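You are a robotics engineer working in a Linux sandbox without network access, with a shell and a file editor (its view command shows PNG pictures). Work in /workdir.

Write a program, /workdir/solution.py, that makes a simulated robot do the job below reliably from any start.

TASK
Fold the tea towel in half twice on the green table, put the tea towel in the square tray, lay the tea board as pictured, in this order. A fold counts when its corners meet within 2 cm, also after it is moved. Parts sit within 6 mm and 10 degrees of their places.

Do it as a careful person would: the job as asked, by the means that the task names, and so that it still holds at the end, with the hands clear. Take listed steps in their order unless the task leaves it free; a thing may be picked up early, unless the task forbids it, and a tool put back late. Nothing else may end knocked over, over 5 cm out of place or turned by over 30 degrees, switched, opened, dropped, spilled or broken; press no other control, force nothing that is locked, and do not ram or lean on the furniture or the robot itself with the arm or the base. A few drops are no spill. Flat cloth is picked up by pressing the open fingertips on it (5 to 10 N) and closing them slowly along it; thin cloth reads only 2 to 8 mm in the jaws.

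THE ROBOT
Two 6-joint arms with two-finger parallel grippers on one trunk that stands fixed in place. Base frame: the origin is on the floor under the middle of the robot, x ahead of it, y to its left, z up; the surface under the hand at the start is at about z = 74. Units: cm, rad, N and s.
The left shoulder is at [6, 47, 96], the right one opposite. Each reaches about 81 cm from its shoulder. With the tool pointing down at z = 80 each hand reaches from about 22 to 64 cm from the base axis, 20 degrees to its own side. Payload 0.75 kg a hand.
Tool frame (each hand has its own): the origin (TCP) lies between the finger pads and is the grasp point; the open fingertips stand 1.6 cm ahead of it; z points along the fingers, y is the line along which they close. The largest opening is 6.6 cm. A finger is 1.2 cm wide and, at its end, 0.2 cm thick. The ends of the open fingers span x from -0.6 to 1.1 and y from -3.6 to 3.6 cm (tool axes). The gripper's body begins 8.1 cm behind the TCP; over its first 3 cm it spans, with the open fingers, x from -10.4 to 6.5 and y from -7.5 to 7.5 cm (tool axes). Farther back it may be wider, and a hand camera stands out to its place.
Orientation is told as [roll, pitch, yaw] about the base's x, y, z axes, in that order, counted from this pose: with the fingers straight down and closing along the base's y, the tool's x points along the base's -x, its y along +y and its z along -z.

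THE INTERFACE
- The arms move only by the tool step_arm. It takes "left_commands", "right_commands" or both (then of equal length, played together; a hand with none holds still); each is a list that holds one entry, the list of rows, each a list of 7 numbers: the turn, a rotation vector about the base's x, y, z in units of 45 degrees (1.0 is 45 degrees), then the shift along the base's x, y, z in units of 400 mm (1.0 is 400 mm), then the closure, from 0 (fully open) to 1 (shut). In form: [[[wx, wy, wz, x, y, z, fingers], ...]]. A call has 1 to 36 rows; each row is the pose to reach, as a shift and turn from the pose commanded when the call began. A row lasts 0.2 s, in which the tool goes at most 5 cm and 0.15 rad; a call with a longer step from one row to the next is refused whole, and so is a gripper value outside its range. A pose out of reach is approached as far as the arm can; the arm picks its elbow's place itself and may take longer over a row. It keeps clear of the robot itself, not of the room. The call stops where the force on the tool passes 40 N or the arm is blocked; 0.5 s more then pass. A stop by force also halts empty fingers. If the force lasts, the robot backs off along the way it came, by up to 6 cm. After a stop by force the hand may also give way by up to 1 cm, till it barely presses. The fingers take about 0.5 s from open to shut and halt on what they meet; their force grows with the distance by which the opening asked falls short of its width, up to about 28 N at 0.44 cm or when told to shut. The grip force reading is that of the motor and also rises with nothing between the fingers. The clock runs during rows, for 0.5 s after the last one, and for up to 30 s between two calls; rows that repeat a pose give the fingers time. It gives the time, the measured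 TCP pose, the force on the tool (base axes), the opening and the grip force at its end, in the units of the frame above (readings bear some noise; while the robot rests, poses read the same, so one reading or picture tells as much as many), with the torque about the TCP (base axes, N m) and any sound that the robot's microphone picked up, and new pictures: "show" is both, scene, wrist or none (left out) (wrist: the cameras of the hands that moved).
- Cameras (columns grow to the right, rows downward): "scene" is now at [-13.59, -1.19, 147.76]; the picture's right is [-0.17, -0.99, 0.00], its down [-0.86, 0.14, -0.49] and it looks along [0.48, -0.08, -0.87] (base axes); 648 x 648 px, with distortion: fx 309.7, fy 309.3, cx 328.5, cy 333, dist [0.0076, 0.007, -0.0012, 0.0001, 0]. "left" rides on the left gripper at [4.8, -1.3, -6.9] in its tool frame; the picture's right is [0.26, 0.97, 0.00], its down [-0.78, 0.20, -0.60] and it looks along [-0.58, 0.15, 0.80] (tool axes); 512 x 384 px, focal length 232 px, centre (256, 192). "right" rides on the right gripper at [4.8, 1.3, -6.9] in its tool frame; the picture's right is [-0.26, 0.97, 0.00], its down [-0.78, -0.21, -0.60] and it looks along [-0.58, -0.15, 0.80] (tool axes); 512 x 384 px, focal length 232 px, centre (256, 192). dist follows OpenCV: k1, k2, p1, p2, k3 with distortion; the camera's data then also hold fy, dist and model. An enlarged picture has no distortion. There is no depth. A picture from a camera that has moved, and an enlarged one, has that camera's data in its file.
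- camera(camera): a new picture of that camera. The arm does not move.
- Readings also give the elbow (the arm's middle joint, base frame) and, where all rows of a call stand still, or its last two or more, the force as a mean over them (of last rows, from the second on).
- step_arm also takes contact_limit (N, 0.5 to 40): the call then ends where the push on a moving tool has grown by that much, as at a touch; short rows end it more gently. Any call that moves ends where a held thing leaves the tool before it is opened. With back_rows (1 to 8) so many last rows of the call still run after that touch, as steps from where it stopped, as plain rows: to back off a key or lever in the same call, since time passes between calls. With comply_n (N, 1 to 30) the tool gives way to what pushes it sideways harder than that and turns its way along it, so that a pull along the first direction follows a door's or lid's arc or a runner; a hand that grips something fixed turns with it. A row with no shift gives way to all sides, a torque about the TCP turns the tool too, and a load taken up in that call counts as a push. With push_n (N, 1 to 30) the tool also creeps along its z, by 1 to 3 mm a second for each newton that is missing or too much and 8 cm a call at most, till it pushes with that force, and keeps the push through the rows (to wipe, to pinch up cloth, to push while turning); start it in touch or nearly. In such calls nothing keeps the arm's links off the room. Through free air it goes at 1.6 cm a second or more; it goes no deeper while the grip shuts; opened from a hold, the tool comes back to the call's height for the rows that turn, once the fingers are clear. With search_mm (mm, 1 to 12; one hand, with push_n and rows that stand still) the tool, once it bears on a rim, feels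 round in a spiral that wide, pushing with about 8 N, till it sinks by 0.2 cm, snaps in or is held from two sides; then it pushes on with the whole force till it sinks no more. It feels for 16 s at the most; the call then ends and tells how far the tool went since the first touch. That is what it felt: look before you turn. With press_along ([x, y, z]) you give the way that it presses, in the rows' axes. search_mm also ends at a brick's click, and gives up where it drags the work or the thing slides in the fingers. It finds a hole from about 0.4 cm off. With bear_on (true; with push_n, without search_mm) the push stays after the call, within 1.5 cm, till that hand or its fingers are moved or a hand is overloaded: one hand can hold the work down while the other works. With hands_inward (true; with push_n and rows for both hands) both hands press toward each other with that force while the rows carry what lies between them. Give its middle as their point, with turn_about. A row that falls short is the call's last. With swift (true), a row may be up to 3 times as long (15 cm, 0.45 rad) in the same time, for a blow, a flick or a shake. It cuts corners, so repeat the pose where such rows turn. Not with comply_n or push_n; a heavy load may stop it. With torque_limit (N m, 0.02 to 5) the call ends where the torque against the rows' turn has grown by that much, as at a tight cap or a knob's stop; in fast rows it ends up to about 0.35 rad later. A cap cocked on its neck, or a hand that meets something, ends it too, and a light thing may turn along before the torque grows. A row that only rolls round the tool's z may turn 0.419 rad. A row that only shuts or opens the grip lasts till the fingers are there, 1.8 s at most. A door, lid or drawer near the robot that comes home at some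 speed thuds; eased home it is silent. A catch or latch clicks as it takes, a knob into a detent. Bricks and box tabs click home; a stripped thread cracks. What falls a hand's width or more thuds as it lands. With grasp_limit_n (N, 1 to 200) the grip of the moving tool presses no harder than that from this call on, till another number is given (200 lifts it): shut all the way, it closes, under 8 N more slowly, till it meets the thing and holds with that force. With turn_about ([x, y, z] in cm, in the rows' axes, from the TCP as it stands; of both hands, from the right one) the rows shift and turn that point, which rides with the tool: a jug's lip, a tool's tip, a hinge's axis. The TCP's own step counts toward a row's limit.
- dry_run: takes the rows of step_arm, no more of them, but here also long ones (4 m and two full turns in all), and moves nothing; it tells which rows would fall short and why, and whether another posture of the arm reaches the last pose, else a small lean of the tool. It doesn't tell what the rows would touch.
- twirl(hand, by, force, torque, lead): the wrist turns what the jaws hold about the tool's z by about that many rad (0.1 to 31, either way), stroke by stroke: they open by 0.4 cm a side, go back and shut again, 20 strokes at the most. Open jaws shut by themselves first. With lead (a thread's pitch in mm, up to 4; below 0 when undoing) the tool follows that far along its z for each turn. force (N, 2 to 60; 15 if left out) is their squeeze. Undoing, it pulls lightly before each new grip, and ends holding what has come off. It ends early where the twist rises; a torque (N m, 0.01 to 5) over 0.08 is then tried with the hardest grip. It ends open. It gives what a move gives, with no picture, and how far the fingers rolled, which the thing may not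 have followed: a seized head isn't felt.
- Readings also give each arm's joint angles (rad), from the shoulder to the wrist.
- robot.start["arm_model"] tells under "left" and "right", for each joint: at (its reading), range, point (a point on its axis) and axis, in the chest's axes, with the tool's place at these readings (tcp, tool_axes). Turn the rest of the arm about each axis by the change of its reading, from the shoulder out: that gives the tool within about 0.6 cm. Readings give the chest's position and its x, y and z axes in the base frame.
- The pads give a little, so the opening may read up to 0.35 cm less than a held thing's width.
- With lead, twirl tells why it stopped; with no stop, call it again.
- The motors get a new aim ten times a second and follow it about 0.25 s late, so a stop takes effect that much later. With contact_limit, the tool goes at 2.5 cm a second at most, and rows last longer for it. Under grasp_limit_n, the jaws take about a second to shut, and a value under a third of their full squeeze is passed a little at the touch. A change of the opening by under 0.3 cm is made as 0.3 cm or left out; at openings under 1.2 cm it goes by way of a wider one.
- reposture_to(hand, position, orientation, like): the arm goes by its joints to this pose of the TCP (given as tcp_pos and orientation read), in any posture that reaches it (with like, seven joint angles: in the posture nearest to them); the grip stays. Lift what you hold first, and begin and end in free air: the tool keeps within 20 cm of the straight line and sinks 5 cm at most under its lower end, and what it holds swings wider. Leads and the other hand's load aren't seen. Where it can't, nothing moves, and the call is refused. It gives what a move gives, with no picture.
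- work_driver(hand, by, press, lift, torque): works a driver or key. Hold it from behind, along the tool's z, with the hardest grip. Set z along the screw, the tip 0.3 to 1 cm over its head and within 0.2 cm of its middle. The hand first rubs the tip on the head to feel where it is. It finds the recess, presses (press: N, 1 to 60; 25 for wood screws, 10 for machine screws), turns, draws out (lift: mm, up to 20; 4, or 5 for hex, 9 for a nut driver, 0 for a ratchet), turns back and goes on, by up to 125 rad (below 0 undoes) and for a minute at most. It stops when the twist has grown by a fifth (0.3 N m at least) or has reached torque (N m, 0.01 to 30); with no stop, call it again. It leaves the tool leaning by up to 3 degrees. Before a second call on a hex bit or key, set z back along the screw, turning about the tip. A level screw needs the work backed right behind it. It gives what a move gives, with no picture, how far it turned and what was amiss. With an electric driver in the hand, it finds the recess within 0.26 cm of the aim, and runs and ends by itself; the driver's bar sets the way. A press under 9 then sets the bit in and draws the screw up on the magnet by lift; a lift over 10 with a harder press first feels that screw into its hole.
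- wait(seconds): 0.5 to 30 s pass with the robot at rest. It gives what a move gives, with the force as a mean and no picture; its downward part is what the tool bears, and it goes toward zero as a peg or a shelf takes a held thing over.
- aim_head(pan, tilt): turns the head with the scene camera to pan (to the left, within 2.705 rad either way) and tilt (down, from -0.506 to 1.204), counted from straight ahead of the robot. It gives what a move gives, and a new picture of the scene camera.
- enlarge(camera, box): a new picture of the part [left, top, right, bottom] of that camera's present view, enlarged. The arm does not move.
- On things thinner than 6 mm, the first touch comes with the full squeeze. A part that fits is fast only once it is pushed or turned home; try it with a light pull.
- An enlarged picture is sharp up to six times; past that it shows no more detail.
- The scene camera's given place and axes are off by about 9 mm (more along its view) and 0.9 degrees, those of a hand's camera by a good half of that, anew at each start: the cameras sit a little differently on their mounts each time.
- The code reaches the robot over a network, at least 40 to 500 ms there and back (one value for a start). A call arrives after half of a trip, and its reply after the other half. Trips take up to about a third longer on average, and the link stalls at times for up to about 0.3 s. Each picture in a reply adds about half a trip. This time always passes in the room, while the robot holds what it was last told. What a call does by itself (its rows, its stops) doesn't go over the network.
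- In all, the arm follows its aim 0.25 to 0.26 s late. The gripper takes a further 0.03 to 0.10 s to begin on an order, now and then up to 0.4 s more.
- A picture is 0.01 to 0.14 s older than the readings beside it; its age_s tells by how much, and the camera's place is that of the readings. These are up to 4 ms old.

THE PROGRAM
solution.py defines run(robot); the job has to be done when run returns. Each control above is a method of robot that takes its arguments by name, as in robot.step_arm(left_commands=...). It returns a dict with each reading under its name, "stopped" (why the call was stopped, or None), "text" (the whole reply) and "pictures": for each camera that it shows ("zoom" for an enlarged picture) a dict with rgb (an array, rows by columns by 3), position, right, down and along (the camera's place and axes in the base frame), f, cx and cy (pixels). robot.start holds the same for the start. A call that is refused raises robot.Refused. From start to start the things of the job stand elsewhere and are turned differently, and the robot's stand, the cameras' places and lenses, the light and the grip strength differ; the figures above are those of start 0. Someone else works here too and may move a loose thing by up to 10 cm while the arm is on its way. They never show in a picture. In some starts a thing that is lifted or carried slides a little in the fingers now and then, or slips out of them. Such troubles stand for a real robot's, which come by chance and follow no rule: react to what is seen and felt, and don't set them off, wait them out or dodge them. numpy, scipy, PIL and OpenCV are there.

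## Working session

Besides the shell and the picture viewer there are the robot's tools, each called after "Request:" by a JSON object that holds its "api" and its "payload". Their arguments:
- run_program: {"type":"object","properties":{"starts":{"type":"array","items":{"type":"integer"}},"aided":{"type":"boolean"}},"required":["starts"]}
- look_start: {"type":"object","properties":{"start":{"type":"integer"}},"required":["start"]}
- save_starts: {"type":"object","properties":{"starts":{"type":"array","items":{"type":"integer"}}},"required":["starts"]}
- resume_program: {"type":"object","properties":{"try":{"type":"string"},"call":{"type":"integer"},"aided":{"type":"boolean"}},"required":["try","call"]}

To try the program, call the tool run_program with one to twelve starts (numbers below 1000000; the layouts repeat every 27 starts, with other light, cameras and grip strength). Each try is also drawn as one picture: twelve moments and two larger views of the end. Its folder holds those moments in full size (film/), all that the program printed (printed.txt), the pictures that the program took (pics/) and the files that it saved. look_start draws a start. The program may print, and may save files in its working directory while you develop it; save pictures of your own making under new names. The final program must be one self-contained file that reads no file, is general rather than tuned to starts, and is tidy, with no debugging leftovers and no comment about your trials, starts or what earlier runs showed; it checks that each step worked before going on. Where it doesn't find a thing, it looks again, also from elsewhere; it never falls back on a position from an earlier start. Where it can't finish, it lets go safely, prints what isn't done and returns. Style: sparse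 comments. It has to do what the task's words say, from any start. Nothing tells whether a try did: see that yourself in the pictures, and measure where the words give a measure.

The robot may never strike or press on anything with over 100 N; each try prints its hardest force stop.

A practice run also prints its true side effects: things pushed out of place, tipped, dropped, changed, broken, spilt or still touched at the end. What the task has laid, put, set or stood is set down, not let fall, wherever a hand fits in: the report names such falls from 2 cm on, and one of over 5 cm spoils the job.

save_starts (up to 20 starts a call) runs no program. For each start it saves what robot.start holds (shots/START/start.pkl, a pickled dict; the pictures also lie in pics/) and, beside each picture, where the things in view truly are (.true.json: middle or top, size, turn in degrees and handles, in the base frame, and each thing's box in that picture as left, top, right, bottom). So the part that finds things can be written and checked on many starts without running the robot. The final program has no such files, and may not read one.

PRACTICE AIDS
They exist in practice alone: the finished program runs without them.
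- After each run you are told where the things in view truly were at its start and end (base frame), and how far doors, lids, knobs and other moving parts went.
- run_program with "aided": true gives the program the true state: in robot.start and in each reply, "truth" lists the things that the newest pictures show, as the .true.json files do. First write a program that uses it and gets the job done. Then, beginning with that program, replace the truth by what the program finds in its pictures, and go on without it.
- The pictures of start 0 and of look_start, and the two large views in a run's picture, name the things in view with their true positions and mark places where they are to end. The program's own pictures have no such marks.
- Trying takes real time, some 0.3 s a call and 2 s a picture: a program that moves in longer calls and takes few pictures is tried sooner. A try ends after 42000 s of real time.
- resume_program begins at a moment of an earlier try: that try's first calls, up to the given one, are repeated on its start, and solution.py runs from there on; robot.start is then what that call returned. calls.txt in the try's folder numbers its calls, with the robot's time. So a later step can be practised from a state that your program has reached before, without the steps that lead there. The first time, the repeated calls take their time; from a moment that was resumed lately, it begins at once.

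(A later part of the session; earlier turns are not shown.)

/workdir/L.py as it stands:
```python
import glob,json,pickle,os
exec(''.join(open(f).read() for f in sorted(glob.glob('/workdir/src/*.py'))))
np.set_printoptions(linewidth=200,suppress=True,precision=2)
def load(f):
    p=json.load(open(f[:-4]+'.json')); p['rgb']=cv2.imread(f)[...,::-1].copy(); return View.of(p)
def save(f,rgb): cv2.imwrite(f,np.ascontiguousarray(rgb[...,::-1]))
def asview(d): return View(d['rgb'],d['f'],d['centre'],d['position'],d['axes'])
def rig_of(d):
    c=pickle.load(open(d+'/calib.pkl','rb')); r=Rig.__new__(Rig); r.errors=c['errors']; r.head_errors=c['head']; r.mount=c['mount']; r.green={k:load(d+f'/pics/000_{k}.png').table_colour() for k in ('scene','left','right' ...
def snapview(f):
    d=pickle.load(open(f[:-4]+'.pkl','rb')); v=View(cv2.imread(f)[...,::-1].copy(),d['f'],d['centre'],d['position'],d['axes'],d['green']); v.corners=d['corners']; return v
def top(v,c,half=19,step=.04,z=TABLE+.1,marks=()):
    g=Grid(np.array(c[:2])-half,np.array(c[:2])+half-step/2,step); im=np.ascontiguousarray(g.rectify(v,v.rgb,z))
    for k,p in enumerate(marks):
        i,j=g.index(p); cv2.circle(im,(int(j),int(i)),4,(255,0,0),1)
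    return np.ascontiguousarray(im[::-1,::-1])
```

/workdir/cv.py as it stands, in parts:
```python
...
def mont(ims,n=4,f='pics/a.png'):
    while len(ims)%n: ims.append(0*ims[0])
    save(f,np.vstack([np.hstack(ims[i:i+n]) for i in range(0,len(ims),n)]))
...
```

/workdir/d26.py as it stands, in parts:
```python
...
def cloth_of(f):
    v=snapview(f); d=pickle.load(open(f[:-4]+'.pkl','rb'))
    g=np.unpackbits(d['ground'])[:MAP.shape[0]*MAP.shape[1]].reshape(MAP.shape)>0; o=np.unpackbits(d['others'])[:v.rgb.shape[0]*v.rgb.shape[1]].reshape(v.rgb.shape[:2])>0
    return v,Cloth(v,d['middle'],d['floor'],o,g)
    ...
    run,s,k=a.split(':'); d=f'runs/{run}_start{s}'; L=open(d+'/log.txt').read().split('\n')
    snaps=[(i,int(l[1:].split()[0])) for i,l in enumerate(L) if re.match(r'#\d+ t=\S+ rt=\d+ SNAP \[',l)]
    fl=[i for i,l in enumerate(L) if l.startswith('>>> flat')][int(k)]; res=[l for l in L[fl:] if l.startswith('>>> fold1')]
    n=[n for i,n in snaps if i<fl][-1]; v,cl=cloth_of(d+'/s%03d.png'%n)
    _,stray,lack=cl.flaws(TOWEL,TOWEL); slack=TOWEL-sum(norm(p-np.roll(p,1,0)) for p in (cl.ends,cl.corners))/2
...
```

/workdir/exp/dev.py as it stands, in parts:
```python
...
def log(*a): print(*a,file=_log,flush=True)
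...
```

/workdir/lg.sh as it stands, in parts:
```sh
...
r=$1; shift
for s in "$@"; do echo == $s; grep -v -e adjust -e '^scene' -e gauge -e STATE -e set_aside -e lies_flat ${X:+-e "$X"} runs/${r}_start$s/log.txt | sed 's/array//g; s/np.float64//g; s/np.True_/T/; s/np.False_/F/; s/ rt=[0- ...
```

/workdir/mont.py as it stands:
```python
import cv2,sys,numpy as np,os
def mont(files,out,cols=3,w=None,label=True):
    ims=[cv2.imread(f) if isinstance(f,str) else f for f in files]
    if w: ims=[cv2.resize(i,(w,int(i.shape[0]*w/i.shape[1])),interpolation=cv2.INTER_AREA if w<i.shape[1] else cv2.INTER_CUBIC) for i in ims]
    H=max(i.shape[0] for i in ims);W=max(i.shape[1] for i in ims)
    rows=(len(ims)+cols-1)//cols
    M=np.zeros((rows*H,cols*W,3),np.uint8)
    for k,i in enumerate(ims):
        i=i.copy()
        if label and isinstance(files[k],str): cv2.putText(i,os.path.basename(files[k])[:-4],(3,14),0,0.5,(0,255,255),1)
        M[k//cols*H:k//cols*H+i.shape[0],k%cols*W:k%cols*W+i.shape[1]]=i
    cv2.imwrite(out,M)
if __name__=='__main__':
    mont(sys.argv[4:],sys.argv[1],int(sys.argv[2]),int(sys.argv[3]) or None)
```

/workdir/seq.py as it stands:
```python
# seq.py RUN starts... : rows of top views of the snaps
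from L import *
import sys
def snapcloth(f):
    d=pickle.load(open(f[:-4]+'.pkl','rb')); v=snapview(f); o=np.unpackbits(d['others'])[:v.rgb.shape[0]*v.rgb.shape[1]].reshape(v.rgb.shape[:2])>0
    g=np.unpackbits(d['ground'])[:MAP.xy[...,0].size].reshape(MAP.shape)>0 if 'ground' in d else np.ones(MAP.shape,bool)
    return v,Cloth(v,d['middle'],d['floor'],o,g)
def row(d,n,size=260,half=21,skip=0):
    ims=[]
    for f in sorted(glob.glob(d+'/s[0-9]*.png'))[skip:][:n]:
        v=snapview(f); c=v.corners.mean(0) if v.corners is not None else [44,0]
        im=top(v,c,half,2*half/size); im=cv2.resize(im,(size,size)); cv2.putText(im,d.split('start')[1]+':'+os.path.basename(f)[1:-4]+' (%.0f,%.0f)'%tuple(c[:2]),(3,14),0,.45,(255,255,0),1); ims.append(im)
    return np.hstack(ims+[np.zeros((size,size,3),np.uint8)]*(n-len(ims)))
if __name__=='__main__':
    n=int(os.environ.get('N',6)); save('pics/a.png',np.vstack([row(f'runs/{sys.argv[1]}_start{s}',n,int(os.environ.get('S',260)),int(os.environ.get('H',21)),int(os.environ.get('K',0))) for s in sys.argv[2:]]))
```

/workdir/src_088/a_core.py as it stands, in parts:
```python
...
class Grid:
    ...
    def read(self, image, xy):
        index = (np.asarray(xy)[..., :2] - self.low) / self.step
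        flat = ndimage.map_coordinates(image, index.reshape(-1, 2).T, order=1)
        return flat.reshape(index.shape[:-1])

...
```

Request:
{"api": "run_program", "payload": {"starts": [108,109,110,111,112,113,114,115,116,117,118,119], "aided": true}}

```text
start 108: the program ran to its end; ended at 556 s after 284 calls; force stops 0; side effects: none; picture: runs/088_start108/film.png
truly, at the start (base frame, cm): tea towel middle [51.6, -11.9, 75.8], its own corners [[45.7, -4.6, 74.1], [46.5, -14.3, 74.1], [60.8, -20.5, 74.1], [60.4, -1.5, 74.1]], 34% lying open; green table top [58.8, 15.0, 74.0], turned 90.0 degrees; basket top [58.9, 24.0, 74.5], turned -91.0 degrees; bamboo tea board middle [44.6, -37.8, 75.1], turned -85.0 degrees; cup stand middle [30.4, 26.9, 74.6], turned 100.0 degrees; celadon cup middle [38.9, 29.9, 76.0], turned -96.0 degrees; cup stand middle [38.1, 2.0, 74.6], turned 83.0 degrees; celadon cup middle [40.8, 17.5, 76.0], turned 118.0 degrees; cup stand middle [30.4, 16.2, 74.6], turned 74.0 degrees; celadon cup middle [39.6, -19.7, 76.0], turned 100.0 degrees; small clay pot middle [76.0, -44.0, 76.8], turned -60.0 degrees; steel infuser middle [50.8, -0.4, 75.8], turned 100.0 degrees; clay lid middle [65.2, -36.2, 75.5], turned -104.0 degrees; thumb nut middle [30.8, 38.0, 74.5], turned -90.0 degrees
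truly, at the end (base frame, cm): tea towel middle [58.8, 23.5, 75.0], its own corners [[61.7, 32.7, 75.2], [61.5, 31.5, 74.6], [62.7, 31.9, 74.6], [62.0, 32.7, 75.1]], 27% lying open; green table top [58.8, 15.0, 74.0], turned 90.0 degrees; basket top [58.8, 24.1, 74.5], turned -92.0 degrees; bamboo tea board middle [44.6, -37.8, 75.1], turned -85.0 degrees; cup stand middle [30.4, 26.9, 74.6], turned 100.0 degrees; celadon cup middle [38.9, 29.9, 76.0], turned -96.0 degrees; cup stand middle [43.1, 23.1, 74.6], turned 103.0 degrees; celadon cup middle [33.0, 33.5, 76.0], turned 88.0 degrees; cup stand middle [30.4, 16.2, 74.6], turned 74.0 degrees; celadon cup middle [63.6, -50.4, 76.0], turned 60.0 degrees; small clay pot middle [76.0, -44.0, 76.8], turned -60.0 degrees; steel infuser middle [44.7, 34.0, 75.8], turned -159.0 degrees; clay lid middle [65.2, -36.2, 75.5], turned -104.0 degrees; thumb nut middle [30.8, 43.0, 74.5], turned -90.0 degrees; cell clamp middle [32.8, 49.2, 74.4], turned -90.0 degrees; thumb nut middle [35.8, 43.0, 74.5], turned -90.0 degrees
flat after 4 t 319.0
fold1 stage 1 0.7 T-A [0.4 0.6] U-B [-0.1 -0.4]
fold2 stage 2 1.1 A(-0.3,0.1,z0.9) T(-0.1,0.3,z0.8) U(0.3,-0.5,z0.2) B(0.0,0.0,z0.1) top 1.6
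tray stage 3 1.4 A(-0.0,0.6,z1.2) T(0.2,0.4,z1.1) U(0.5,-0.6,z0.6) B(-0.7,-0.4,z0.6) top 2.7

start 109: the program ran to its end; ended at 586 s after 301 calls; force stops 0; side effects: none; picture: runs/088_start109/film.png
truly, at the start (base frame, cm): tea towel middle [51.6, -11.9, 75.8], its own corners [[45.7, -4.6, 74.1], [46.5, -14.3, 74.1], [60.8, -20.5, 74.1], [60.4, -1.5, 74.1]], 34% lying open; green table top [58.8, 15.0, 74.0], turned 90.0 degrees; basket top [55.4, 16.0, 74.5], turned 91.0 degrees; bamboo tea board middle [43.8, -43.5, 75.1], turned -89.0 degrees; cup stand middle [31.6, 31.9, 74.6], turned -108.0 degrees; celadon cup middle [54.0, 34.1, 76.0], turned 166.0 degrees; cup stand middle [34.5, 16.5, 74.6], turned -161.0 degrees; celadon cup middle [30.3, -11.2, 76.0], turned 68.0 degrees; cup stand middle [35.4, -24.0, 74.6], turned -119.0 degrees; celadon cup middle [39.1, 0.4, 76.0], turned 145.0 degrees; small clay pot middle [71.3, -43.5, 76.8], turned 16.0 degrees; steel infuser middle [46.1, -27.1, 75.8], turned 53.0 degrees; clay lid middle [66.7, -15.8, 75.5], turned -70.0 degrees; square tray middle [55.4, 16.0, 75.5], turned 91.0 degrees
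truly, at the end (base frame, cm): tea towel middle [50.9, -7.9, 75.2], its own corners [[54.4, -24.0, 74.2], [51.4, -2.1, 74.1], [50.1, -7.9, 74.1], [40.8, -9.1, 74.3]], 29% lying open; green table top [58.8, 15.0, 74.0], turned 90.0 degrees; basket top [55.4, 16.1, 74.5], turned 91.0 degrees; bamboo tea board middle [43.8, -43.5, 75.1], turned -89.0 degrees; cup stand middle [31.6, 31.9, 74.6], turned -108.0 degrees; celadon cup middle [54.0, 34.1, 76.0], turned 166.0 degrees; cup stand middle [34.5, 16.5, 74.6], turned -161.0 degrees; celadon cup middle [29.0, 24.2, 76.0], turned 147.0 degrees; cup stand middle [63.7, -39.4, 74.6], turned 171.0 degrees; celadon cup middle [39.0, 28.6, 76.0], turned 165.0 degrees; small clay pot middle [71.3, -43.5, 76.8], turned 16.0 degrees; steel infuser middle [63.4, -50.3, 75.8], turned 35.0 degrees; clay lid middle [66.7, -15.8, 75.5], turned -70.0 degrees; thumb nut middle [30.8, 43.0, 74.5], turned -90.0 degrees; cell clamp middle [32.8, 49.2, 74.4], turned -90.0 degrees; thumb nut middle [35.8, 43.0, 74.5], turned -90.0 degrees
flat after 3 t 275.4
fold1 stage 1 0.5 T-A [0.3 0.4] U-B [ 0.  -0.1]
fold2 stage 1 0.4 T-A [0.2 0.4] U-B [ 0.  -0.2]
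fold2 stage 0 5.0 A(1.0,-2.1,z1.0) T(1.1,-1.8,z0.6) U(-0.7,1.9,z0.1) B(-1.4,2.1,z0.1) top 2.8
enough

start 110: the program ran to its end; ended at 457 s after 282 calls; force stops 0; side effects: none; picture: runs/088_start110/film.png
truly, at the start (base frame, cm): tea towel middle [52.6, -2.4, 76.0], its own corners [[41.3, 5.8, 74.8], [54.7, -3.3, 74.1], [62.6, -10.3, 74.2], [54.3, 6.4, 74.1]], 33% lying open; green table top [58.8, 25.0, 74.0], turned 90.0 degrees; basket top [55.7, 33.0, 74.5], turned -81.0 degrees; bamboo tea board middle [45.1, -33.5, 75.1], turned -91.0 degrees; cup stand middle [30.5, 36.7, 74.6], turned -94.0 degrees; celadon cup middle [47.8, 10.4, 76.0], turned -24.0 degrees; cup stand middle [36.9, -8.2, 74.6], turned -47.0 degrees; celadon cup middle [65.6, 14.3, 76.0], turned 52.0 degrees; cup stand middle [36.0, 23.2, 74.6], turned -150.0 degrees; celadon cup middle [33.5, 14.0, 76.0], turned 173.0 degrees; small clay pot middle [68.7, -35.1, 76.8], turned -85.0 degrees; steel infuser middle [52.9, -14.3, 75.8], turned 27.0 degrees; clay lid middle [64.7, -16.0, 75.5], turned -56.0 degrees; square tray middle [55.7, 33.0, 75.5], turned -81.0 degrees
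truly, at the end (base frame, cm): tea towel middle [55.7, 31.9, 75.0], its own corners [[61.0, 39.3, 76.1], [60.3, 39.2, 74.6], [60.8, 39.2, 74.6], [61.5, 39.4, 75.5]], 26% lying open; green table top [58.8, 25.0, 74.0], turned 90.0 degrees; basket top [55.7, 33.0, 74.5], turned -81.0 degrees; bamboo tea board middle [45.1, -33.5, 75.1], turned -91.0 degrees; cup stand middle [30.5, 36.7, 74.6], turned -94.0 degrees; celadon cup middle [39.0, 38.5, 76.0], turned 5.0 degrees; cup stand middle [40.1, 30.5, 74.6], turned 33.0 degrees; celadon cup middle [65.6, 14.3, 76.0], turned 52.0 degrees; cup stand middle [36.0, 23.2, 74.6], turned -150.0 degrees; celadon cup middle [28.9, 28.7, 76.0], turned -177.0 degrees; small clay pot middle [68.7, -35.1, 76.8], turned -85.0 degrees; steel infuser middle [63.6, -40.7, 75.8], turned 8.0 degrees; clay lid middle [64.7, -16.0, 75.5], turned -56.0 degrees; thumb nut middle [30.8, 48.0, 74.5], turned -90.0 degrees; thumb nut middle [35.8, 48.0, 74.5], turned -90.0 degrees; thumb nut middle [30.8, 53.0, 74.5], turned -90.0 degrees
flat after 4 t 267.0
fold1 stage 1 0.6 T-A [0.3 0.4] U-B [-0.3  0.2]
fold2 stage 2 1.5 A(-0.1,-0.3,z1.4) T(0.1,-0.2,z0.9) U(0.0,0.2,z0.3) B(-0.1,0.3,z0.1) top 1.8
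tray stage 3 1.7 A(0.1,0.0,z2.1) T(0.6,0.0,z1.5) U(-0.1,-0.1,z0.6) B(-0.6,0.0,z0.6) top 3.1

start 111: the program ran to its end; ended at 563 s after 345 calls; force stops 0; side effects: none; picture: runs/088_start111/film.png
truly, at the start (base frame, cm): tea towel middle [49.8, 0.8, 75.6], its own corners [[45.0, 6.6, 74.3], [45.0, -2.9, 74.1], [57.5, -6.3, 74.1], [60.0, 10.5, 74.1]], 34% lying open; green table top [58.8, 25.0, 74.0], turned 90.0 degrees; basket top [67.7, 32.2, 74.5], turned -72.0 degrees; bamboo tea board middle [43.8, -33.5, 75.1], turned -90.0 degrees; cup stand middle [40.7, 36.2, 74.6], turned -63.0 degrees; celadon cup middle [40.3, 26.6, 76.0], turned -166.0 degrees; cup stand middle [36.9, 13.0, 74.6], turned 34.0 degrees; celadon cup middle [53.2, 11.1, 76.0], turned 4.0 degrees; cup stand middle [38.0, -12.9, 74.6], turned 94.0 degrees; celadon cup middle [30.2, 22.6, 76.0], turned -152.0 degrees; small clay pot middle [72.4, -39.2, 76.8], turned 57.0 degrees; steel infuser middle [47.2, -12.2, 75.8], turned 70.0 degrees; clay lid middle [65.3, -21.0, 75.5], turned -42.0 degrees; thumb nut middle [30.8, 48.0, 74.5], turned -90.0 degrees; thumb nut middle [35.8, 48.0, 74.5], turned -90.0 degrees
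truly, at the end (base frame, cm): tea towel middle [38.2, 0.2, 74.6], its own corners [[35.7, -7.5, 74.2], [44.2, -1.7, 74.2], [34.5, 19.8, 74.1], [54.2, 0.0, 74.2]], 57% lying open; green table top [58.8, 25.0, 74.0], turned 90.0 degrees; basket top [67.7, 32.2, 74.5], turned -72.0 degrees; bamboo tea board middle [43.8, -33.5, 75.1], turned -90.0 degrees; cup stand middle [40.7, 36.2, 74.6], turned -63.0 degrees; celadon cup middle [33.3, 33.8, 76.0], turned -166.0 degrees; cup stand middle [38.2, 24.6, 74.6], turned 41.0 degrees; celadon cup middle [51.5, 31.9, 76.0], turned 45.0 degrees; cup stand middle [46.5, 24.4, 74.6], turned 84.0 degrees; celadon cup middle [30.2, 22.6, 76.0], turned -152.0 degrees; small clay pot middle [72.4, -39.2, 76.8], turned 57.0 degrees; steel infuser middle [63.3, -40.8, 75.8], turned 39.0 degrees; clay lid middle [65.3, -21.0, 75.5], turned -42.0 degrees; thumb nut middle [30.8, 48.0, 74.5], turned -90.0 degrees; thumb nut middle [35.8, 48.0, 74.5], turned -90.0 degrees; thumb nut middle [30.8, 53.0, 74.5], turned -90.0 degrees
flat after 3 t 257.8
fold1 stage 1 0.7 T-A [-0.1  0.7] U-B [0.  0.5]
fold2 stage 2 1.2 A(-0.4,0.4,z0.8) T(-0.1,0.5,z0.4) U(0.5,-0.3,z0.3) B(0.0,-0.5,z0.1) top 1.6
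tray stage 0 1.6 A(-0.0,0.7,z0.9) T(0.2,0.5,z0.6) U(0.4,-0.4,z0.6) B(-0.5,-0.7,z0.6) top 3.5
enough

start 112: the program ran to its end; ended at 569 s after 353 calls; force stops 0; side effects: none; picture: runs/088_start112/film.png
truly, at the start (base frame, cm): tea towel middle [46.6, 3.1, 75.8], its own corners [[40.7, 10.4, 74.1], [41.5, 0.7, 74.1], [55.8, -5.5, 74.1], [55.4, 13.5, 74.1]], 34% lying open; green table top [53.8, 30.0, 74.0], turned 90.0 degrees; basket top [41.5, 38.1, 74.5], turned -85.0 degrees; bamboo tea board middle [40.7, -20.4, 75.1], turned 92.0 degrees; cup stand middle [22.6, 33.6, 74.6], turned 172.0 degrees; celadon cup middle [60.9, 22.3, 76.0], turned 113.0 degrees; cup stand middle [31.6, 6.0, 74.6], turned 159.0 degrees; celadon cup middle [52.8, 20.5, 76.0], turned -7.0 degrees; cup stand middle [29.8, 16.6, 74.6], turned -100.0 degrees; celadon cup middle [39.4, 17.8, 76.0], turned 163.0 degrees; small clay pot middle [72.2, -31.2, 76.8], turned 138.0 degrees; steel infuser middle [44.8, -39.0, 75.8], turned -159.0 degrees; clay lid middle [60.8, -14.1, 75.5], turned -99.0 degrees; square tray middle [41.5, 38.1, 75.5], turned -85.0 degrees; thumb nut middle [30.8, 53.0, 74.5], turned -90.0 degrees; thumb nut middle [25.8, 53.0, 74.5], turned -90.0 degrees
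truly, at the end (base frame, cm): tea towel middle [51.1, 3.8, 75.0], its own corners [[56.4, 22.1, 74.7], [38.7, 5.2, 74.4], [50.4, -9.5, 76.3], [43.4, 0.4, 74.2]], 42% lying open; green table top [53.8, 30.0, 74.0], turned 90.0 degrees; basket top [41.4, 38.3, 74.5], turned -86.0 degrees; bamboo tea board middle [40.7, -20.5, 75.1], turned 92.0 degrees; cup stand middle [22.6, 33.6, 74.6], turned 172.0 degrees; celadon cup middle [65.0, 35.3, 76.0], turned 113.0 degrees; cup stand middle [57.4, 47.4, 74.6], turned -147.0 degrees; celadon cup middle [64.6, 43.7, 76.0], turned 24.0 degrees; cup stand middle [58.2, 39.0, 74.6], turned -81.0 degrees; celadon cup middle [58.8, 30.9, 76.0], turned -176.0 degrees; small clay pot middle [72.2, -31.2, 76.8], turned 138.0 degrees; steel infuser middle [44.8, -39.0, 75.8], turned -159.0 degrees; clay lid middle [60.8, -14.1, 75.5], turned -99.0 degrees; thumb nut middle [30.8, 53.0, 74.5], turned -90.0 degrees; thumb nut middle [25.8, 53.0, 74.5], turned -90.0 degrees; square tray middle [41.4, 38.3, 75.5], turned -86.0 degrees
flat after 4 t 272.9
fold1 stage 1 0.9 T-A [0.  0.7] U-B [-0.3 -0.8]
fold2 stage 1 0.8 T-A [0.  0.6] U-B [-0.2 -0.8]
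fold2 stage 2 0.9 A(-0.1,-0.1,z1.0) T(0.1,0.1,z0.5) U(0.0,-0.1,z0.3) B(-0.1,0.2,z0.1) top 1.6
tray stage 0 1.6 A(0.4,0.0,z1.8) T(0.4,0.0,z1.0) U(-0.3,-0.1,z0.7) B(-0.6,0.0,z0.6) top 3.2
enough

start 113: the program ran to its end; ended at 573 s after 321 calls; force stops 0; side effects: none; picture: runs/088_start113/film.png
truly, at the start (base frame, cm): tea towel middle [51.6, -11.9, 75.8], its own corners [[45.7, -4.6, 74.1], [46.5, -14.3, 74.1], [60.8, -20.5, 74.1], [60.4, -1.5, 74.1]], 34% lying open; green table top [58.8, 15.0, 74.0], turned 90.0 degrees; basket top [59.4, 11.7, 74.5], turned -6.0 degrees; bamboo tea board middle [42.8, -43.1, 75.1], turned -92.0 degrees; cup stand middle [35.9, 31.9, 74.6], turned 167.0 degrees; celadon cup middle [51.8, 33.2, 76.0], turned 112.0 degrees; cup stand middle [39.7, 22.2, 74.6], turned -88.0 degrees; celadon cup middle [39.3, -3.4, 76.0], turned 90.0 degrees; cup stand middle [37.5, -14.5, 74.6], turned 176.0 degrees; celadon cup middle [40.8, 11.3, 76.0], turned -113.0 degrees; small clay pot middle [72.7, -46.0, 76.8], turned 111.0 degrees; steel infuser middle [65.5, -32.0, 75.8], turned -68.0 degrees; clay lid middle [46.0, -21.0, 75.5], turned 93.0 degrees; square tray middle [59.4, 11.7, 75.5], turned -6.0 degrees; thumb nut middle [35.8, 38.0, 74.5], turned -90.0 degrees; thumb nut middle [30.8, 38.0, 74.5], turned -90.0 degrees
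truly, at the end (base frame, cm): tea towel middle [41.2, -10.5, 74.3], its own corners [[27.0, -4.2, 74.1], [55.6, -5.0, 74.1], [55.9, -5.4, 74.1], [27.5, -3.1, 74.3]], 48% lying open; green table top [58.8, 15.0, 74.0], turned 90.0 degrees; basket top [59.4, 11.8, 74.5], turned -6.0 degrees; bamboo tea board middle [42.8, -43.1, 75.1], turned -92.0 degrees; cup stand middle [35.9, 31.9, 74.6], turned 167.0 degrees; celadon cup middle [51.8, 33.2, 76.0], turned 112.0 degrees; cup stand middle [39.7, 22.2, 74.6], turned -88.0 degrees; celadon cup middle [28.9, 17.3, 76.0], turned 102.0 degrees; cup stand middle [62.6, -45.6, 74.6], turned 127.0 degrees; celadon cup middle [32.2, 24.8, 76.0], turned -113.0 degrees; small clay pot middle [72.7, -46.0, 76.8], turned 111.0 degrees; steel infuser middle [65.5, -32.0, 75.8], turned -68.0 degrees; clay lid middle [62.9, -38.1, 75.5], turned 39.0 degrees; thumb nut middle [30.8, 43.0, 74.5], turned -90.0 degrees; thumb nut middle [35.8, 43.0, 74.5], turned -90.0 degrees; cell clamp middle [32.8, 49.2, 74.4], turned -90.0 degrees
flat after 4 t 267.8
fold1 stage 1 1.0 T-A [0.8 0.6] U-B [0.2 0.1]
fold2 stage 0 1.1 T-A [0.4 1. ] U-B [0.2 0.3]
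flat after 5 t 490.0
fold1 stage 1 1.2 T-A [1.  0.7] U-B [ 0.2 -0.5]
fold2 stage 0 1.2 T-A [0.5 1.1] U-B [ 0.3 -0.4]
enough

start 114: the program ran to its end; ended at 606 s after 312 calls; force stops 0; side effects: none; picture: runs/088_start114/film.png
truly, at the start (base frame, cm): tea towel middle [45.3, -12.8, 75.8], its own corners [[35.8, -4.5, 76.0], [41.4, -15.8, 74.1], [54.9, -19.4, 74.1], [53.1, -1.9, 74.1]], 37% lying open; green table top [53.8, 15.0, 74.0], turned 90.0 degrees; basket top [56.4, 24.0, 74.5], turned -82.0 degrees; bamboo tea board middle [40.0, -44.3, 75.1], turned -90.0 degrees; cup stand middle [26.3, 18.6, 74.6], turned -102.0 degrees; celadon cup middle [35.5, 18.6, 76.0], turned -64.0 degrees; cup stand middle [45.0, -0.9, 74.6], turned 178.0 degrees; celadon cup middle [58.9, 5.4, 76.0], turned 145.0 degrees; cup stand middle [27.3, 4.9, 74.6], turned -51.0 degrees; celadon cup middle [22.9, 32.1, 76.0], turned -158.0 degrees; small clay pot middle [74.2, -46.7, 76.8], turned 153.0 degrees; steel infuser middle [44.5, -23.5, 75.8], turned 133.0 degrees; clay lid middle [30.4, -27.3, 75.5], turned 62.0 degrees; square tray middle [56.4, 24.0, 75.5], turned -82.0 degrees; thumb nut middle [30.8, 38.0, 74.5], turned -90.0 degrees; thumb nut middle [25.8, 38.0, 74.5], turned -90.0 degrees
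truly, at the end (base frame, cm): tea towel middle [43.9, -6.6, 74.3], its own corners [[32.6, 9.8, 74.1], [31.0, -17.3, 74.1], [55.7, -22.5, 74.1], [55.2, 1.6, 74.1]], 95% lying open; green table top [53.8, 15.0, 74.0], turned 90.0 degrees; basket top [56.4, 24.0, 74.5], turned -82.0 degrees; bamboo tea board middle [40.0, -44.3, 75.1], turned -90.0 degrees; cup stand middle [26.3, 18.6, 74.6], turned -102.0 degrees; celadon cup middle [34.2, 32.4, 76.0], turned -84.0 degrees; cup stand middle [40.7, 22.3, 74.6], turned -162.0 degrees; celadon cup middle [40.9, 29.3, 76.0], turned -173.0 degrees; cup stand middle [31.1, 25.1, 74.6], turned -32.0 degrees; celadon cup middle [22.9, 32.1, 76.0], turned -158.0 degrees; small clay pot middle [74.2, -46.7, 76.8], turned 153.0 degrees; steel infuser middle [54.3, -29.3, 75.8], turned 152.0 degrees; clay lid middle [30.4, -27.3, 75.5], turned 62.0 degrees; thumb nut middle [30.8, 43.0, 74.5], turned -90.0 degrees; thumb nut middle [25.8, 43.0, 74.5], turned -90.0 degrees; cell clamp middle [27.8, 49.2, 74.4], turned -90.0 degrees
enough

start 115: the program ran to its end; ended at 608 s after 328 calls; force stops 0; side effects: none; picture: runs/088_start115/film.png
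truly, at the start (base frame, cm): tea towel middle [46.6, -6.8, 75.8], its own corners [[40.7, 0.4, 74.1], [41.5, -9.3, 74.1], [55.8, -15.5, 74.1], [55.4, 3.5, 74.1]], 34% lying open; green table top [53.8, 20.0, 74.0], turned 90.0 degrees; basket top [52.6, 26.5, 74.5], turned -90.0 degrees; bamboo tea board middle [37.1, -31.2, 75.1], turned -3.0 degrees; cup stand middle [27.8, 21.9, 74.6], turned 163.0 degrees; celadon cup middle [32.1, 34.9, 76.0], turned -74.0 degrees; cup stand middle [33.3, -6.7, 74.6], turned -144.0 degrees; celadon cup middle [54.4, 7.4, 76.0], turned 84.0 degrees; cup stand middle [25.6, 3.5, 74.6], turned 75.0 degrees; celadon cup middle [36.4, 8.7, 76.0], turned 90.0 degrees; small clay pot middle [74.1, -36.3, 76.8], turned -171.0 degrees; steel infuser middle [59.9, -40.0, 75.8], turned -9.0 degrees; clay lid middle [63.9, -26.7, 75.5], turned 17.0 degrees; square tray middle [52.6, 26.5, 75.5], turned -90.0 degrees
truly, at the end (base frame, cm): tea towel middle [38.4, -2.9, 74.6], its own corners [[51.8, -16.4, 74.1], [49.1, 12.0, 74.2], [29.5, 10.9, 74.1], [30.5, -15.7, 74.1]], 73% lying open; green table top [53.8, 20.0, 74.0], turned 90.0 degrees; basket top [52.5, 26.7, 74.5], turned -90.0 degrees; bamboo tea board middle [37.1, -31.2, 75.1], turned -3.0 degrees; cup stand middle [27.8, 21.9, 74.6], turned 163.0 degrees; celadon cup middle [32.1, 34.9, 76.0], turned -74.0 degrees; cup stand middle [52.2, -36.2, 74.6], turned -174.0 degrees; celadon cup middle [27.6, 29.5, 76.0], turned 25.0 degrees; cup stand middle [35.9, 23.4, 74.6], turned 166.0 degrees; celadon cup middle [53.0, -28.3, 76.0], turned 50.0 degrees; small clay pot middle [74.1, -36.3, 76.8], turned -171.0 degrees; steel infuser middle [59.9, -40.0, 75.8], turned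 -9.0 degrees; clay lid middle [63.9, -26.7, 75.5], turned 17.0 degrees; thumb nut middle [30.8, 43.0, 74.5], turned -90.0 degrees; thumb nut middle [30.8, 48.0, 74.5], turned -90.0 degrees; thumb nut middle [25.8, 43.0, 74.5], turned -90.0 degrees
flat after 5 t 314.6
fold1 stage 1 0.5 T-A [0.1 0.4] U-B [-0.1  0.3]
jaws [0.85]
fold2 stage 0 24.2 A(-8.6,-2.7,z0.7) T(-7.5,-11.2,z0.1) U(8.1,7.3,z0.2) B(8.1,6.7,z0.1) top 3.9
enough

start 116: the program ran to its end; ended at 555 s after 293 calls; force stops 0; side effects: none; picture: runs/088_start116/film.png
truly, at the start (base frame, cm): tea towel middle [51.6, -11.9, 75.8], its own corners [[45.7, -4.6, 74.1], [46.5, -14.3, 74.1], [60.8, -20.5, 74.1], [60.4, -1.5, 74.1]], 34% lying open; green table top [58.8, 15.0, 74.0], turned 90.0 degrees; basket top [58.8, 22.0, 74.5], turned -87.0 degrees; bamboo tea board middle [41.2, -34.1, 75.1], turned 87.0 degrees; cup stand middle [33.0, 30.1, 74.6], turned -60.0 degrees; celadon cup middle [35.9, -12.5, 76.0], turned -170.0 degrees; cup stand middle [32.4, 7.4, 74.6], turned 8.0 degrees; celadon cup middle [51.9, 5.1, 76.0], turned 177.0 degrees; cup stand middle [41.4, 11.4, 74.6], turned 140.0 degrees; celadon cup middle [36.9, -3.7, 76.0], turned -172.0 degrees; small clay pot middle [65.7, -46.5, 76.8], turned 85.0 degrees; steel infuser middle [66.0, -24.3, 75.8], turned -85.0 degrees; clay lid middle [65.2, -31.8, 75.5], turned -98.0 degrees; square tray middle [58.8, 22.0, 75.5], turned -87.0 degrees; thumb nut middle [35.8, 38.0, 74.5], turned -90.0 degrees; thumb nut middle [30.8, 38.0, 74.5], turned -90.0 degrees
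truly, at the end (base frame, cm): tea towel middle [58.2, 21.7, 75.1], its own corners [[64.9, 28.0, 76.0], [64.4, 27.7, 74.6], [65.1, 27.5, 74.8], [65.0, 28.0, 75.6]], 25% lying open; green table top [58.8, 15.0, 74.0], turned 90.0 degrees; basket top [58.8, 22.0, 74.5], turned -87.0 degrees; bamboo tea board middle [41.2, -34.1, 75.1], turned 87.0 degrees; cup stand middle [33.0, 30.1, 74.6], turned -60.0 degrees; celadon cup middle [36.1, -49.3, 76.0], turned 140.0 degrees; cup stand middle [32.0, 17.5, 74.6], turned 18.0 degrees; celadon cup middle [42.4, 32.1, 76.0], turned -123.0 degrees; cup stand middle [41.1, 21.9, 74.6], turned 150.0 degrees; celadon cup middle [60.7, -38.6, 76.0], turned 118.0 degrees; small clay pot middle [65.7, -46.5, 76.8], turned 85.0 degrees; steel infuser middle [66.0, -24.3, 75.8], turned -85.0 degrees; clay lid middle [65.2, -31.8, 75.5], turned -98.0 degrees; thumb nut middle [30.8, 43.0, 74.5], turned -90.0 degrees; thumb nut middle [35.8, 43.0, 74.5], turned -90.0 degrees; cell clamp middle [32.8, 49.2, 74.4], turned -90.0 degrees
flat after 4 t 330.5
fold1 stage 1 0.7 T-A [0.1 0.7] U-B [-0.5 -0.5]
fold2 stage 2 1.1 A(-0.2,-0.0,z1.0) T(-0.4,0.2,z0.9) U(0.2,-0.3,z0.3) B(0.4,0.2,z0.1) top 1.7
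tray stage 3 1.5 A(0.0,0.2,z2.0) T(0.1,0.2,z1.6) U(0.3,-0.3,z0.8) B(-0.4,-0.1,z0.6) top 3.3

start 117: the program ran to its end; ended at 479 s after 296 calls; force stops 0; side effects: none; picture: runs/088_start117/film.png
truly, at the start (base frame, cm): tea towel middle [46.0, -16.0, 75.7], its own corners [[43.0, -7.9, 74.1], [47.5, -15.6, 74.1], [53.1, -25.1, 74.1], [53.6, -7.2, 74.1]], 36% lying open; green table top [58.8, 15.0, 74.0], turned 90.0 degrees; basket top [60.2, 25.4, 74.5], turned -84.0 degrees; bamboo tea board middle [41.9, -39.9, 75.1], turned -96.0 degrees; cup stand middle [40.1, 16.9, 74.6], turned 83.0 degrees; celadon cup middle [29.1, 16.2, 76.0], turned 101.0 degrees; cup stand middle [30.1, -7.4, 74.6], turned 42.0 degrees; celadon cup middle [53.4, 4.3, 76.0], turned -99.0 degrees; cup stand middle [30.1, 3.8, 74.6], turned 94.0 degrees; celadon cup middle [42.0, 5.3, 76.0], turned -23.0 degrees; small clay pot middle [63.0, -43.7, 76.8], turned -92.0 degrees; steel infuser middle [67.1, -16.3, 75.8], turned 3.0 degrees; clay lid middle [65.7, -30.7, 75.5], turned -67.0 degrees; thumb nut middle [35.8, 38.0, 74.5], turned -90.0 degrees; square tray middle [60.2, 25.4, 75.5], turned -84.0 degrees; thumb nut middle [30.8, 38.0, 74.5], turned -90.0 degrees
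truly, at the end (base frame, cm): tea towel middle [60.1, 24.7, 74.9], its own corners [[62.7, 33.5, 75.8], [63.3, 33.3, 74.6], [63.2, 33.4, 74.7], [62.3, 33.8, 74.7]], 27% lying open; green table top [58.8, 15.0, 74.0], turned 90.0 degrees; basket top [60.2, 25.4, 74.5], turned -84.0 degrees; bamboo tea board middle [41.9, -39.9, 75.1], turned -96.0 degrees; cup stand middle [40.1, 16.9, 74.6], turned 83.0 degrees; celadon cup middle [29.1, 16.2, 76.0], turned 101.0 degrees; cup stand middle [32.6, -24.1, 74.6], turned 33.0 degrees; celadon cup middle [44.1, 29.4, 76.0], turned -48.0 degrees; cup stand middle [37.0, 24.2, 74.6], turned 114.0 degrees; celadon cup middle [28.9, 24.1, 76.0], turned -24.0 degrees; small clay pot middle [63.0, -43.7, 76.8], turned -92.0 degrees; steel infuser middle [67.1, -16.3, 75.8], turned 3.0 degrees; clay lid middle [65.7, -30.7, 75.5], turned -67.0 degrees; thumb nut middle [30.8, 43.0, 74.5], turned -90.0 degrees; thumb nut middle [35.8, 43.0, 74.5], turned -90.0 degrees; cell clamp middle [32.8, 49.2, 74.4], turned -90.0 degrees
flat after 4 t 277.2
fold1 stage 1 1.2 T-A [-0.4  1.1] U-B [-0.2  0.4]
fold2 stage 2 1.8 A(-0.6,-0.2,z1.4) T(-0.4,0.3,z0.4) U(0.5,0.0,z0.2) B(0.6,-0.2,z0.1) top 1.7
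tray stage 3 1.4 A(-0.2,0.1,z1.8) T(-0.3,0.6,z0.7) U(0.2,-0.3,z0.7) B(0.3,-0.4,z0.6) top 2.4

start 118: the program ran to its end; ended at 565 s after 347 calls; force stops 0; side effects: none; picture: runs/088_start118/film.png
truly, at the start (base frame, cm): tea towel middle [51.6, -11.8, 75.8], its own corners [[45.7, -4.6, 74.1], [46.5, -14.3, 74.1], [60.8, -20.5, 74.1], [60.4, -1.5, 74.1]], 34% lying open; green table top [58.8, 15.0, 74.0], turned 90.0 degrees; basket top [58.6, 22.9, 74.5], turned -99.0 degrees; bamboo tea board middle [39.7, -35.9, 75.1], turned -1.0 degrees; cup stand middle [28.9, 29.6, 74.6], turned 87.0 degrees; celadon cup middle [37.3, 22.4, 76.0], turned -54.0 degrees; cup stand middle [38.2, 3.4, 74.6], turned 19.0 degrees; celadon cup middle [50.7, 0.6, 76.0], turned 53.0 degrees; cup stand middle [31.6, 12.9, 74.6], turned 42.0 degrees; celadon cup middle [30.2, -11.4, 76.0], turned 6.0 degrees; small clay pot middle [60.8, -44.8, 76.8], turned -56.0 degrees; steel infuser middle [68.2, -18.1, 75.8], turned -86.0 degrees; clay lid middle [57.8, -28.8, 75.5], turned -35.0 degrees; square tray middle [58.6, 22.9, 75.5], turned -99.0 degrees; thumb nut middle [35.8, 38.0, 74.5], turned -90.0 degrees; thumb nut middle [30.8, 38.0, 74.5], turned -90.0 degrees
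truly, at the end (base frame, cm): tea towel middle [58.5, 22.4, 75.2], its own corners [[65.3, 28.9, 75.4], [63.6, 28.7, 74.6], [65.0, 29.1, 74.6], [64.8, 29.0, 74.9]], 24% lying open; green table top [58.8, 15.0, 74.0], turned 90.0 degrees; basket top [58.6, 22.9, 74.5], turned -99.0 degrees; bamboo tea board middle [39.7, -35.9, 75.1], turned -1.0 degrees; cup stand middle [28.9, 29.6, 74.6], turned 87.0 degrees; celadon cup middle [39.4, 33.6, 76.0], turned -4.0 degrees; cup stand middle [36.1, 25.2, 74.6], turned 28.0 degrees; celadon cup middle [61.4, -35.9, 76.0], turned -67.0 degrees; cup stand middle [30.0, 19.6, 74.6], turned 42.0 degrees; celadon cup middle [54.6, -50.6, 76.0], turned -54.0 degrees; small clay pot middle [60.8, -44.8, 76.8], turned -56.0 degrees; steel infuser middle [68.2, -18.1, 75.8], turned -86.0 degrees; clay lid middle [57.8, -28.8, 75.5], turned -35.0 degrees; thumb nut middle [30.8, 43.0, 74.5], turned -90.0 degrees; cell clamp middle [32.8, 49.2, 74.4], turned -90.0 degrees; thumb nut middle [35.8, 43.0, 74.5], turned -90.0 degrees
flat after 4 t 297.5
fold1 stage 1 0.7 T-A [0.5 0.5] U-B [ 0.3 -0.1]
jaws [0.9]
fold2 stage 1 0.6 T-A [0.4 0.4] U-B [ 0.5 -0.3]
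fold2 stage 2 1.2 A(0.2,-0.4,z0.6) T(-0.2,0.0,z0.5) U(0.4,0.0,z0.3) B(-0.5,0.4,z0.1) top 2.8
tray stage 3 1.9 A(0.6,0.0,z1.4) T(0.1,0.1,z0.9) U(0.3,0.2,z0.6) B(-1.1,-0.3,z0.6) top 3.2

start 119: the program ran to its end; ended at 745 s after 397 calls; force stops 0; side effects: none; picture: runs/088_start119/film.png
truly, at the start (base frame, cm): tea towel middle [50.4, -11.1, 75.9], its own corners [[45.6, -2.1, 74.5], [49.8, -14.4, 74.1], [59.8, -16.9, 74.2], [54.0, -1.6, 74.1]], 33% lying open; green table top [58.8, 15.0, 74.0], turned 90.0 degrees; basket top [58.0, 20.2, 74.5], turned -2.0 degrees; bamboo tea board middle [41.8, -40.8, 75.1], turned -90.0 degrees; cup stand middle [29.6, 29.5, 74.6], turned -11.0 degrees; celadon cup middle [38.0, 29.3, 76.0], turned -83.0 degrees; cup stand middle [36.1, 15.8, 74.6], turned -62.0 degrees; celadon cup middle [36.3, 7.1, 76.0], turned -165.0 degrees; cup stand middle [36.0, -17.4, 74.6], turned 123.0 degrees; celadon cup middle [37.7, -2.4, 76.0], turned -136.0 degrees; small clay pot middle [63.0, -47.9, 76.8], turned 83.0 degrees; steel infuser middle [53.8, -24.8, 75.8], turned -105.0 degrees; clay lid middle [45.1, -25.2, 75.5], turned 70.0 degrees
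truly, at the end (base frame, cm): tea towel middle [42.9, -5.7, 74.4], its own corners [[58.1, -1.2, 74.9], [56.0, 1.6, 74.1], [27.9, 1.4, 74.1], [29.9, 0.9, 74.1]], 53% lying open; green table top [58.8, 15.0, 74.0], turned 90.0 degrees; basket top [58.0, 20.2, 74.5], turned -2.0 degrees; bamboo tea board middle [41.8, -40.8, 75.1], turned -90.0 degrees; cup stand middle [29.6, 29.5, 74.6], turned -11.0 degrees; celadon cup middle [38.0, 29.3, 76.0], turned -83.0 degrees; cup stand middle [36.1, 15.8, 74.6], turned -62.0 degrees; celadon cup middle [29.2, 21.7, 76.0], turned -165.0 degrees; cup stand middle [61.8, -30.0, 74.6], turned 132.0 degrees; celadon cup middle [44.1, 33.5, 76.0], turned -166.0 degrees; small clay pot middle [63.0, -47.9, 76.8], turned 83.0 degrees; steel infuser middle [68.6, -39.5, 75.8], turned -126.0 degrees; clay lid middle [61.5, -37.4, 75.5], turned 30.0 degrees; thumb nut middle [30.8, 43.0, 74.5], turned -90.0 degrees; thumb nut middle [35.8, 43.0, 74.5], turned -90.0 degrees; cell clamp middle [32.8, 49.2, 74.4], turned -90.0 degrees
flat after 14 t 665.8
enough
```

```bash
cd /workdir; for s in 108 110 116 117 118 111 112 113 109 115; do echo "== $s"; grep -E "@ stage" runs/088_start$s/log.txt | sed 's/A(.*z[0-9.]*) \[/[/; s/corners.*//' | cut -c1-200; done; cat sv.py
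```

```text
== 108
   @ stage 1 [-0.  14.1  0.1 14.9] 0.5 0.8 ev 0.84 
   @ stage 2 [-0.1  0.2  0.5 -0. ] 0.3 0.5 ev 0.80 
   @ stage 3 [0.2 0.1 0.5 0. ] 0.7 1.1 ev 0.75 
== 110
   @ stage 1 [-0.1 14.1  0.2 14.7] 0.5 0.7 ev 0.84 
   @ stage 2 [ 0.2 -0.1  0.4  0. ] 0.4 0.5 ev 0.77 
   @ stage 3 [ 0.5  0.  -0.1  0.5] 0.5 0.7 ev 0.72 
== 116
   @ stage 1 [-0.3 14.5  0.2 14.3] 0.4 0.6 ev 0.83 
   @ stage 2 [-0.1 -0.1  0.2 -0.1] 0.3 0.5 ev 0.80 
   @ stage 3 [ 0.7  0.2  1.  -0.4] 0.5 0.7 ev 0.74 
== 117
   @ stage 1 [ 0.1 14.3  0.2 14.7] 0.5 0.4 ev 0.85 
   @ stage 2 [ 0.  -0.1  0.5 -0.1] 0.4 0.5 ev 0.78 
   @ stage 3 [ 0.1  0.4  0.4 -0.7] 0.7 1.0 ev 0.73 
== 118
   @ stage 1 [-0.  14.5 -0.1 14.5] 0.5 0.7 ev 0.84 
   @ stage 1 [-0.3 13.7 -0.1 14.1] 0.5 0.6 ev 0.73 
   @ stage 2 [-0.  -1.2  0.2 -0.9] 0.4 0.5 ev 0.69 
   @ stage 3 [ 0.5 -1.3  0.4 -0.9] 0.3 0.4 ev 0.72 
== 111
   @ stage 1 [ 0.1 14.1  0.2 14.8] 0.9 0.5 ev 0.84 
   @ stage 2 [0.1 0.  0.9 0.1] 0.7 0.9 ev 0.80 
   @ stage 0 [ 0.1  0.4 -1.  -1.1] 1.8 1.2 ev 0.60 
== 112
   @ stage 1 [ 0.1 14.3 -0.2 15. ] 0.5 0.7 ev 0.83 
   @ stage 1 [ 0.1 14.2 -0.1 14.8] 0.5 0.7 ev 0.84 
   @ stage 2 [ 0.1  0.1  0.1 -0.1] 0.3 0.5 ev 0.80 
   @ stage 0 [ 1.1 -0.1  1.5 -0.2] 0.6 1.0 ev 0.78 
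== 113
   @ stage 1 [-0.8 14.1 -0.1 15.2] 1.0 0.7 ev 0.84 
   @ stage 0 [-0.6 11.8  0.5 15.4] 1.4 2.0 ev 0.49 
   @ stage 1 [-0.5 14.1 -0.5 15.6] 0.7 0.9 ev 0.84 
   @ stage 0 [-0.4 12.4  0.4 15.7] 1.2 1.9 ev 0.66 
== 109
   @ stage 1 [-0.  14.2  0.1 14.7] 0.5 0.7 ev 0.85 
   @ stage 1 [ 0.2 13.8 -0.1 14.5] 0.5 0.8 ev 0.82 
   @ stage 0 [-0.6 -0.   4.4  0.2] 2.0 2.7 ev 0.63 
== 115
   @ stage 1 [-0.2 13.9  0.4 14.6] 0.5 0.7 ev 0.83 
   @ stage 0 [-1.5 10.2  1.2  6.5] 2.0 2.2 ev 0.20 
# sv.py RUN start:n,n,... ... : top views of numbered snaps with outline fit
from L import *
import sys
from mont import mont
from seq import snapcloth
run=sys.argv[1]; ims=[]; W=int(os.environ.get('W',330)); H=float(os.environ.get('H',22))
for a in sys.argv[2:]:
    s,ns=a.split(':'); d=f'runs/{run}_start{s}'
    for n in ns.split(','):
        f=glob.glob(d+'/s%03d*.png'%int(n))[0]; v=snapview(f); c=pickle.load(open(f[:-4]+'.pkl','rb')).get('middle',v.corners.mean(0))
        im=cv2.resize(top(v,c,H,2*H/W,marks=v.corners),(W,W)); cv2.putText(im,s+' '+n+' (%.0f,%.0f)'%tuple(c[:2]),(5,16),0,.5,(255,255,0),1); ims.append(im[...,::-1].copy())
mont(ims,'pics/a.png',int(os.environ.get('C',4)))
```

```bash
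cd /workdir; cat > stv.py <<'E'
# stv.py RUN start[:k,k] ... : the look judged at the k-th stage call
from d26 import *
run=sys.argv[1]; ims=[]; W=int(os.environ.get('W',380)); H=float(os.environ.get('H',17))
for a in sys.argv[2:]:
    s,ks=(a.split(':')+[''])[:2]; d=f'runs/{run}_start{s}'; L=open(d+'/log.txt').read().split('\n')
    snaps=[(i,int(l[1:].split()[0])) for i,l in enumerate(L) if re.match(r'#\d+ t=\S+ rt=\d+ SNAP \[',l)]
    st=[i for i,l in enumerate(L) if l.startswith('   @ stage')]
    for k in (map(int,ks.split(',')) if ks else range(len(st))):
        n=[n for i,n in snaps if i<st[k]][-1]; v,cl=cloth_of(d+'/s%03d.png'%n); h=H if cl.area>300 else H*.72
        im=top(v,cl.middle,h,2*h/W,z=pickle.load(open(d+'/s%03d.pkl'%n,'rb'))['floor']+.1,marks=v.corners); im=cv2.resize(np.uint8(255*(im/255)**.7),(W,W))
        try: cv2.polylines(im,[np.int32((cl.middle+h-cl.corners)[:,::-1]*W/2/h)],True,(255,255,0),1)
        except Trouble: pass
        cv2.putText(im,f'{s}:{k} #{n} st{L[st[k]].split()[2]} %.0f,%.0f'%tuple(cl.middle),(3,13),0,.5,(255,255,0),1); ims.append(im[...,::-1].copy())
mont(ims,'pics/a.png',int(os.environ.get('C',4)))
E
python3 stv.py 088 111:2 112:3 118:3 108:2 113 109:1,2 115
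```

```text
(no output)
```

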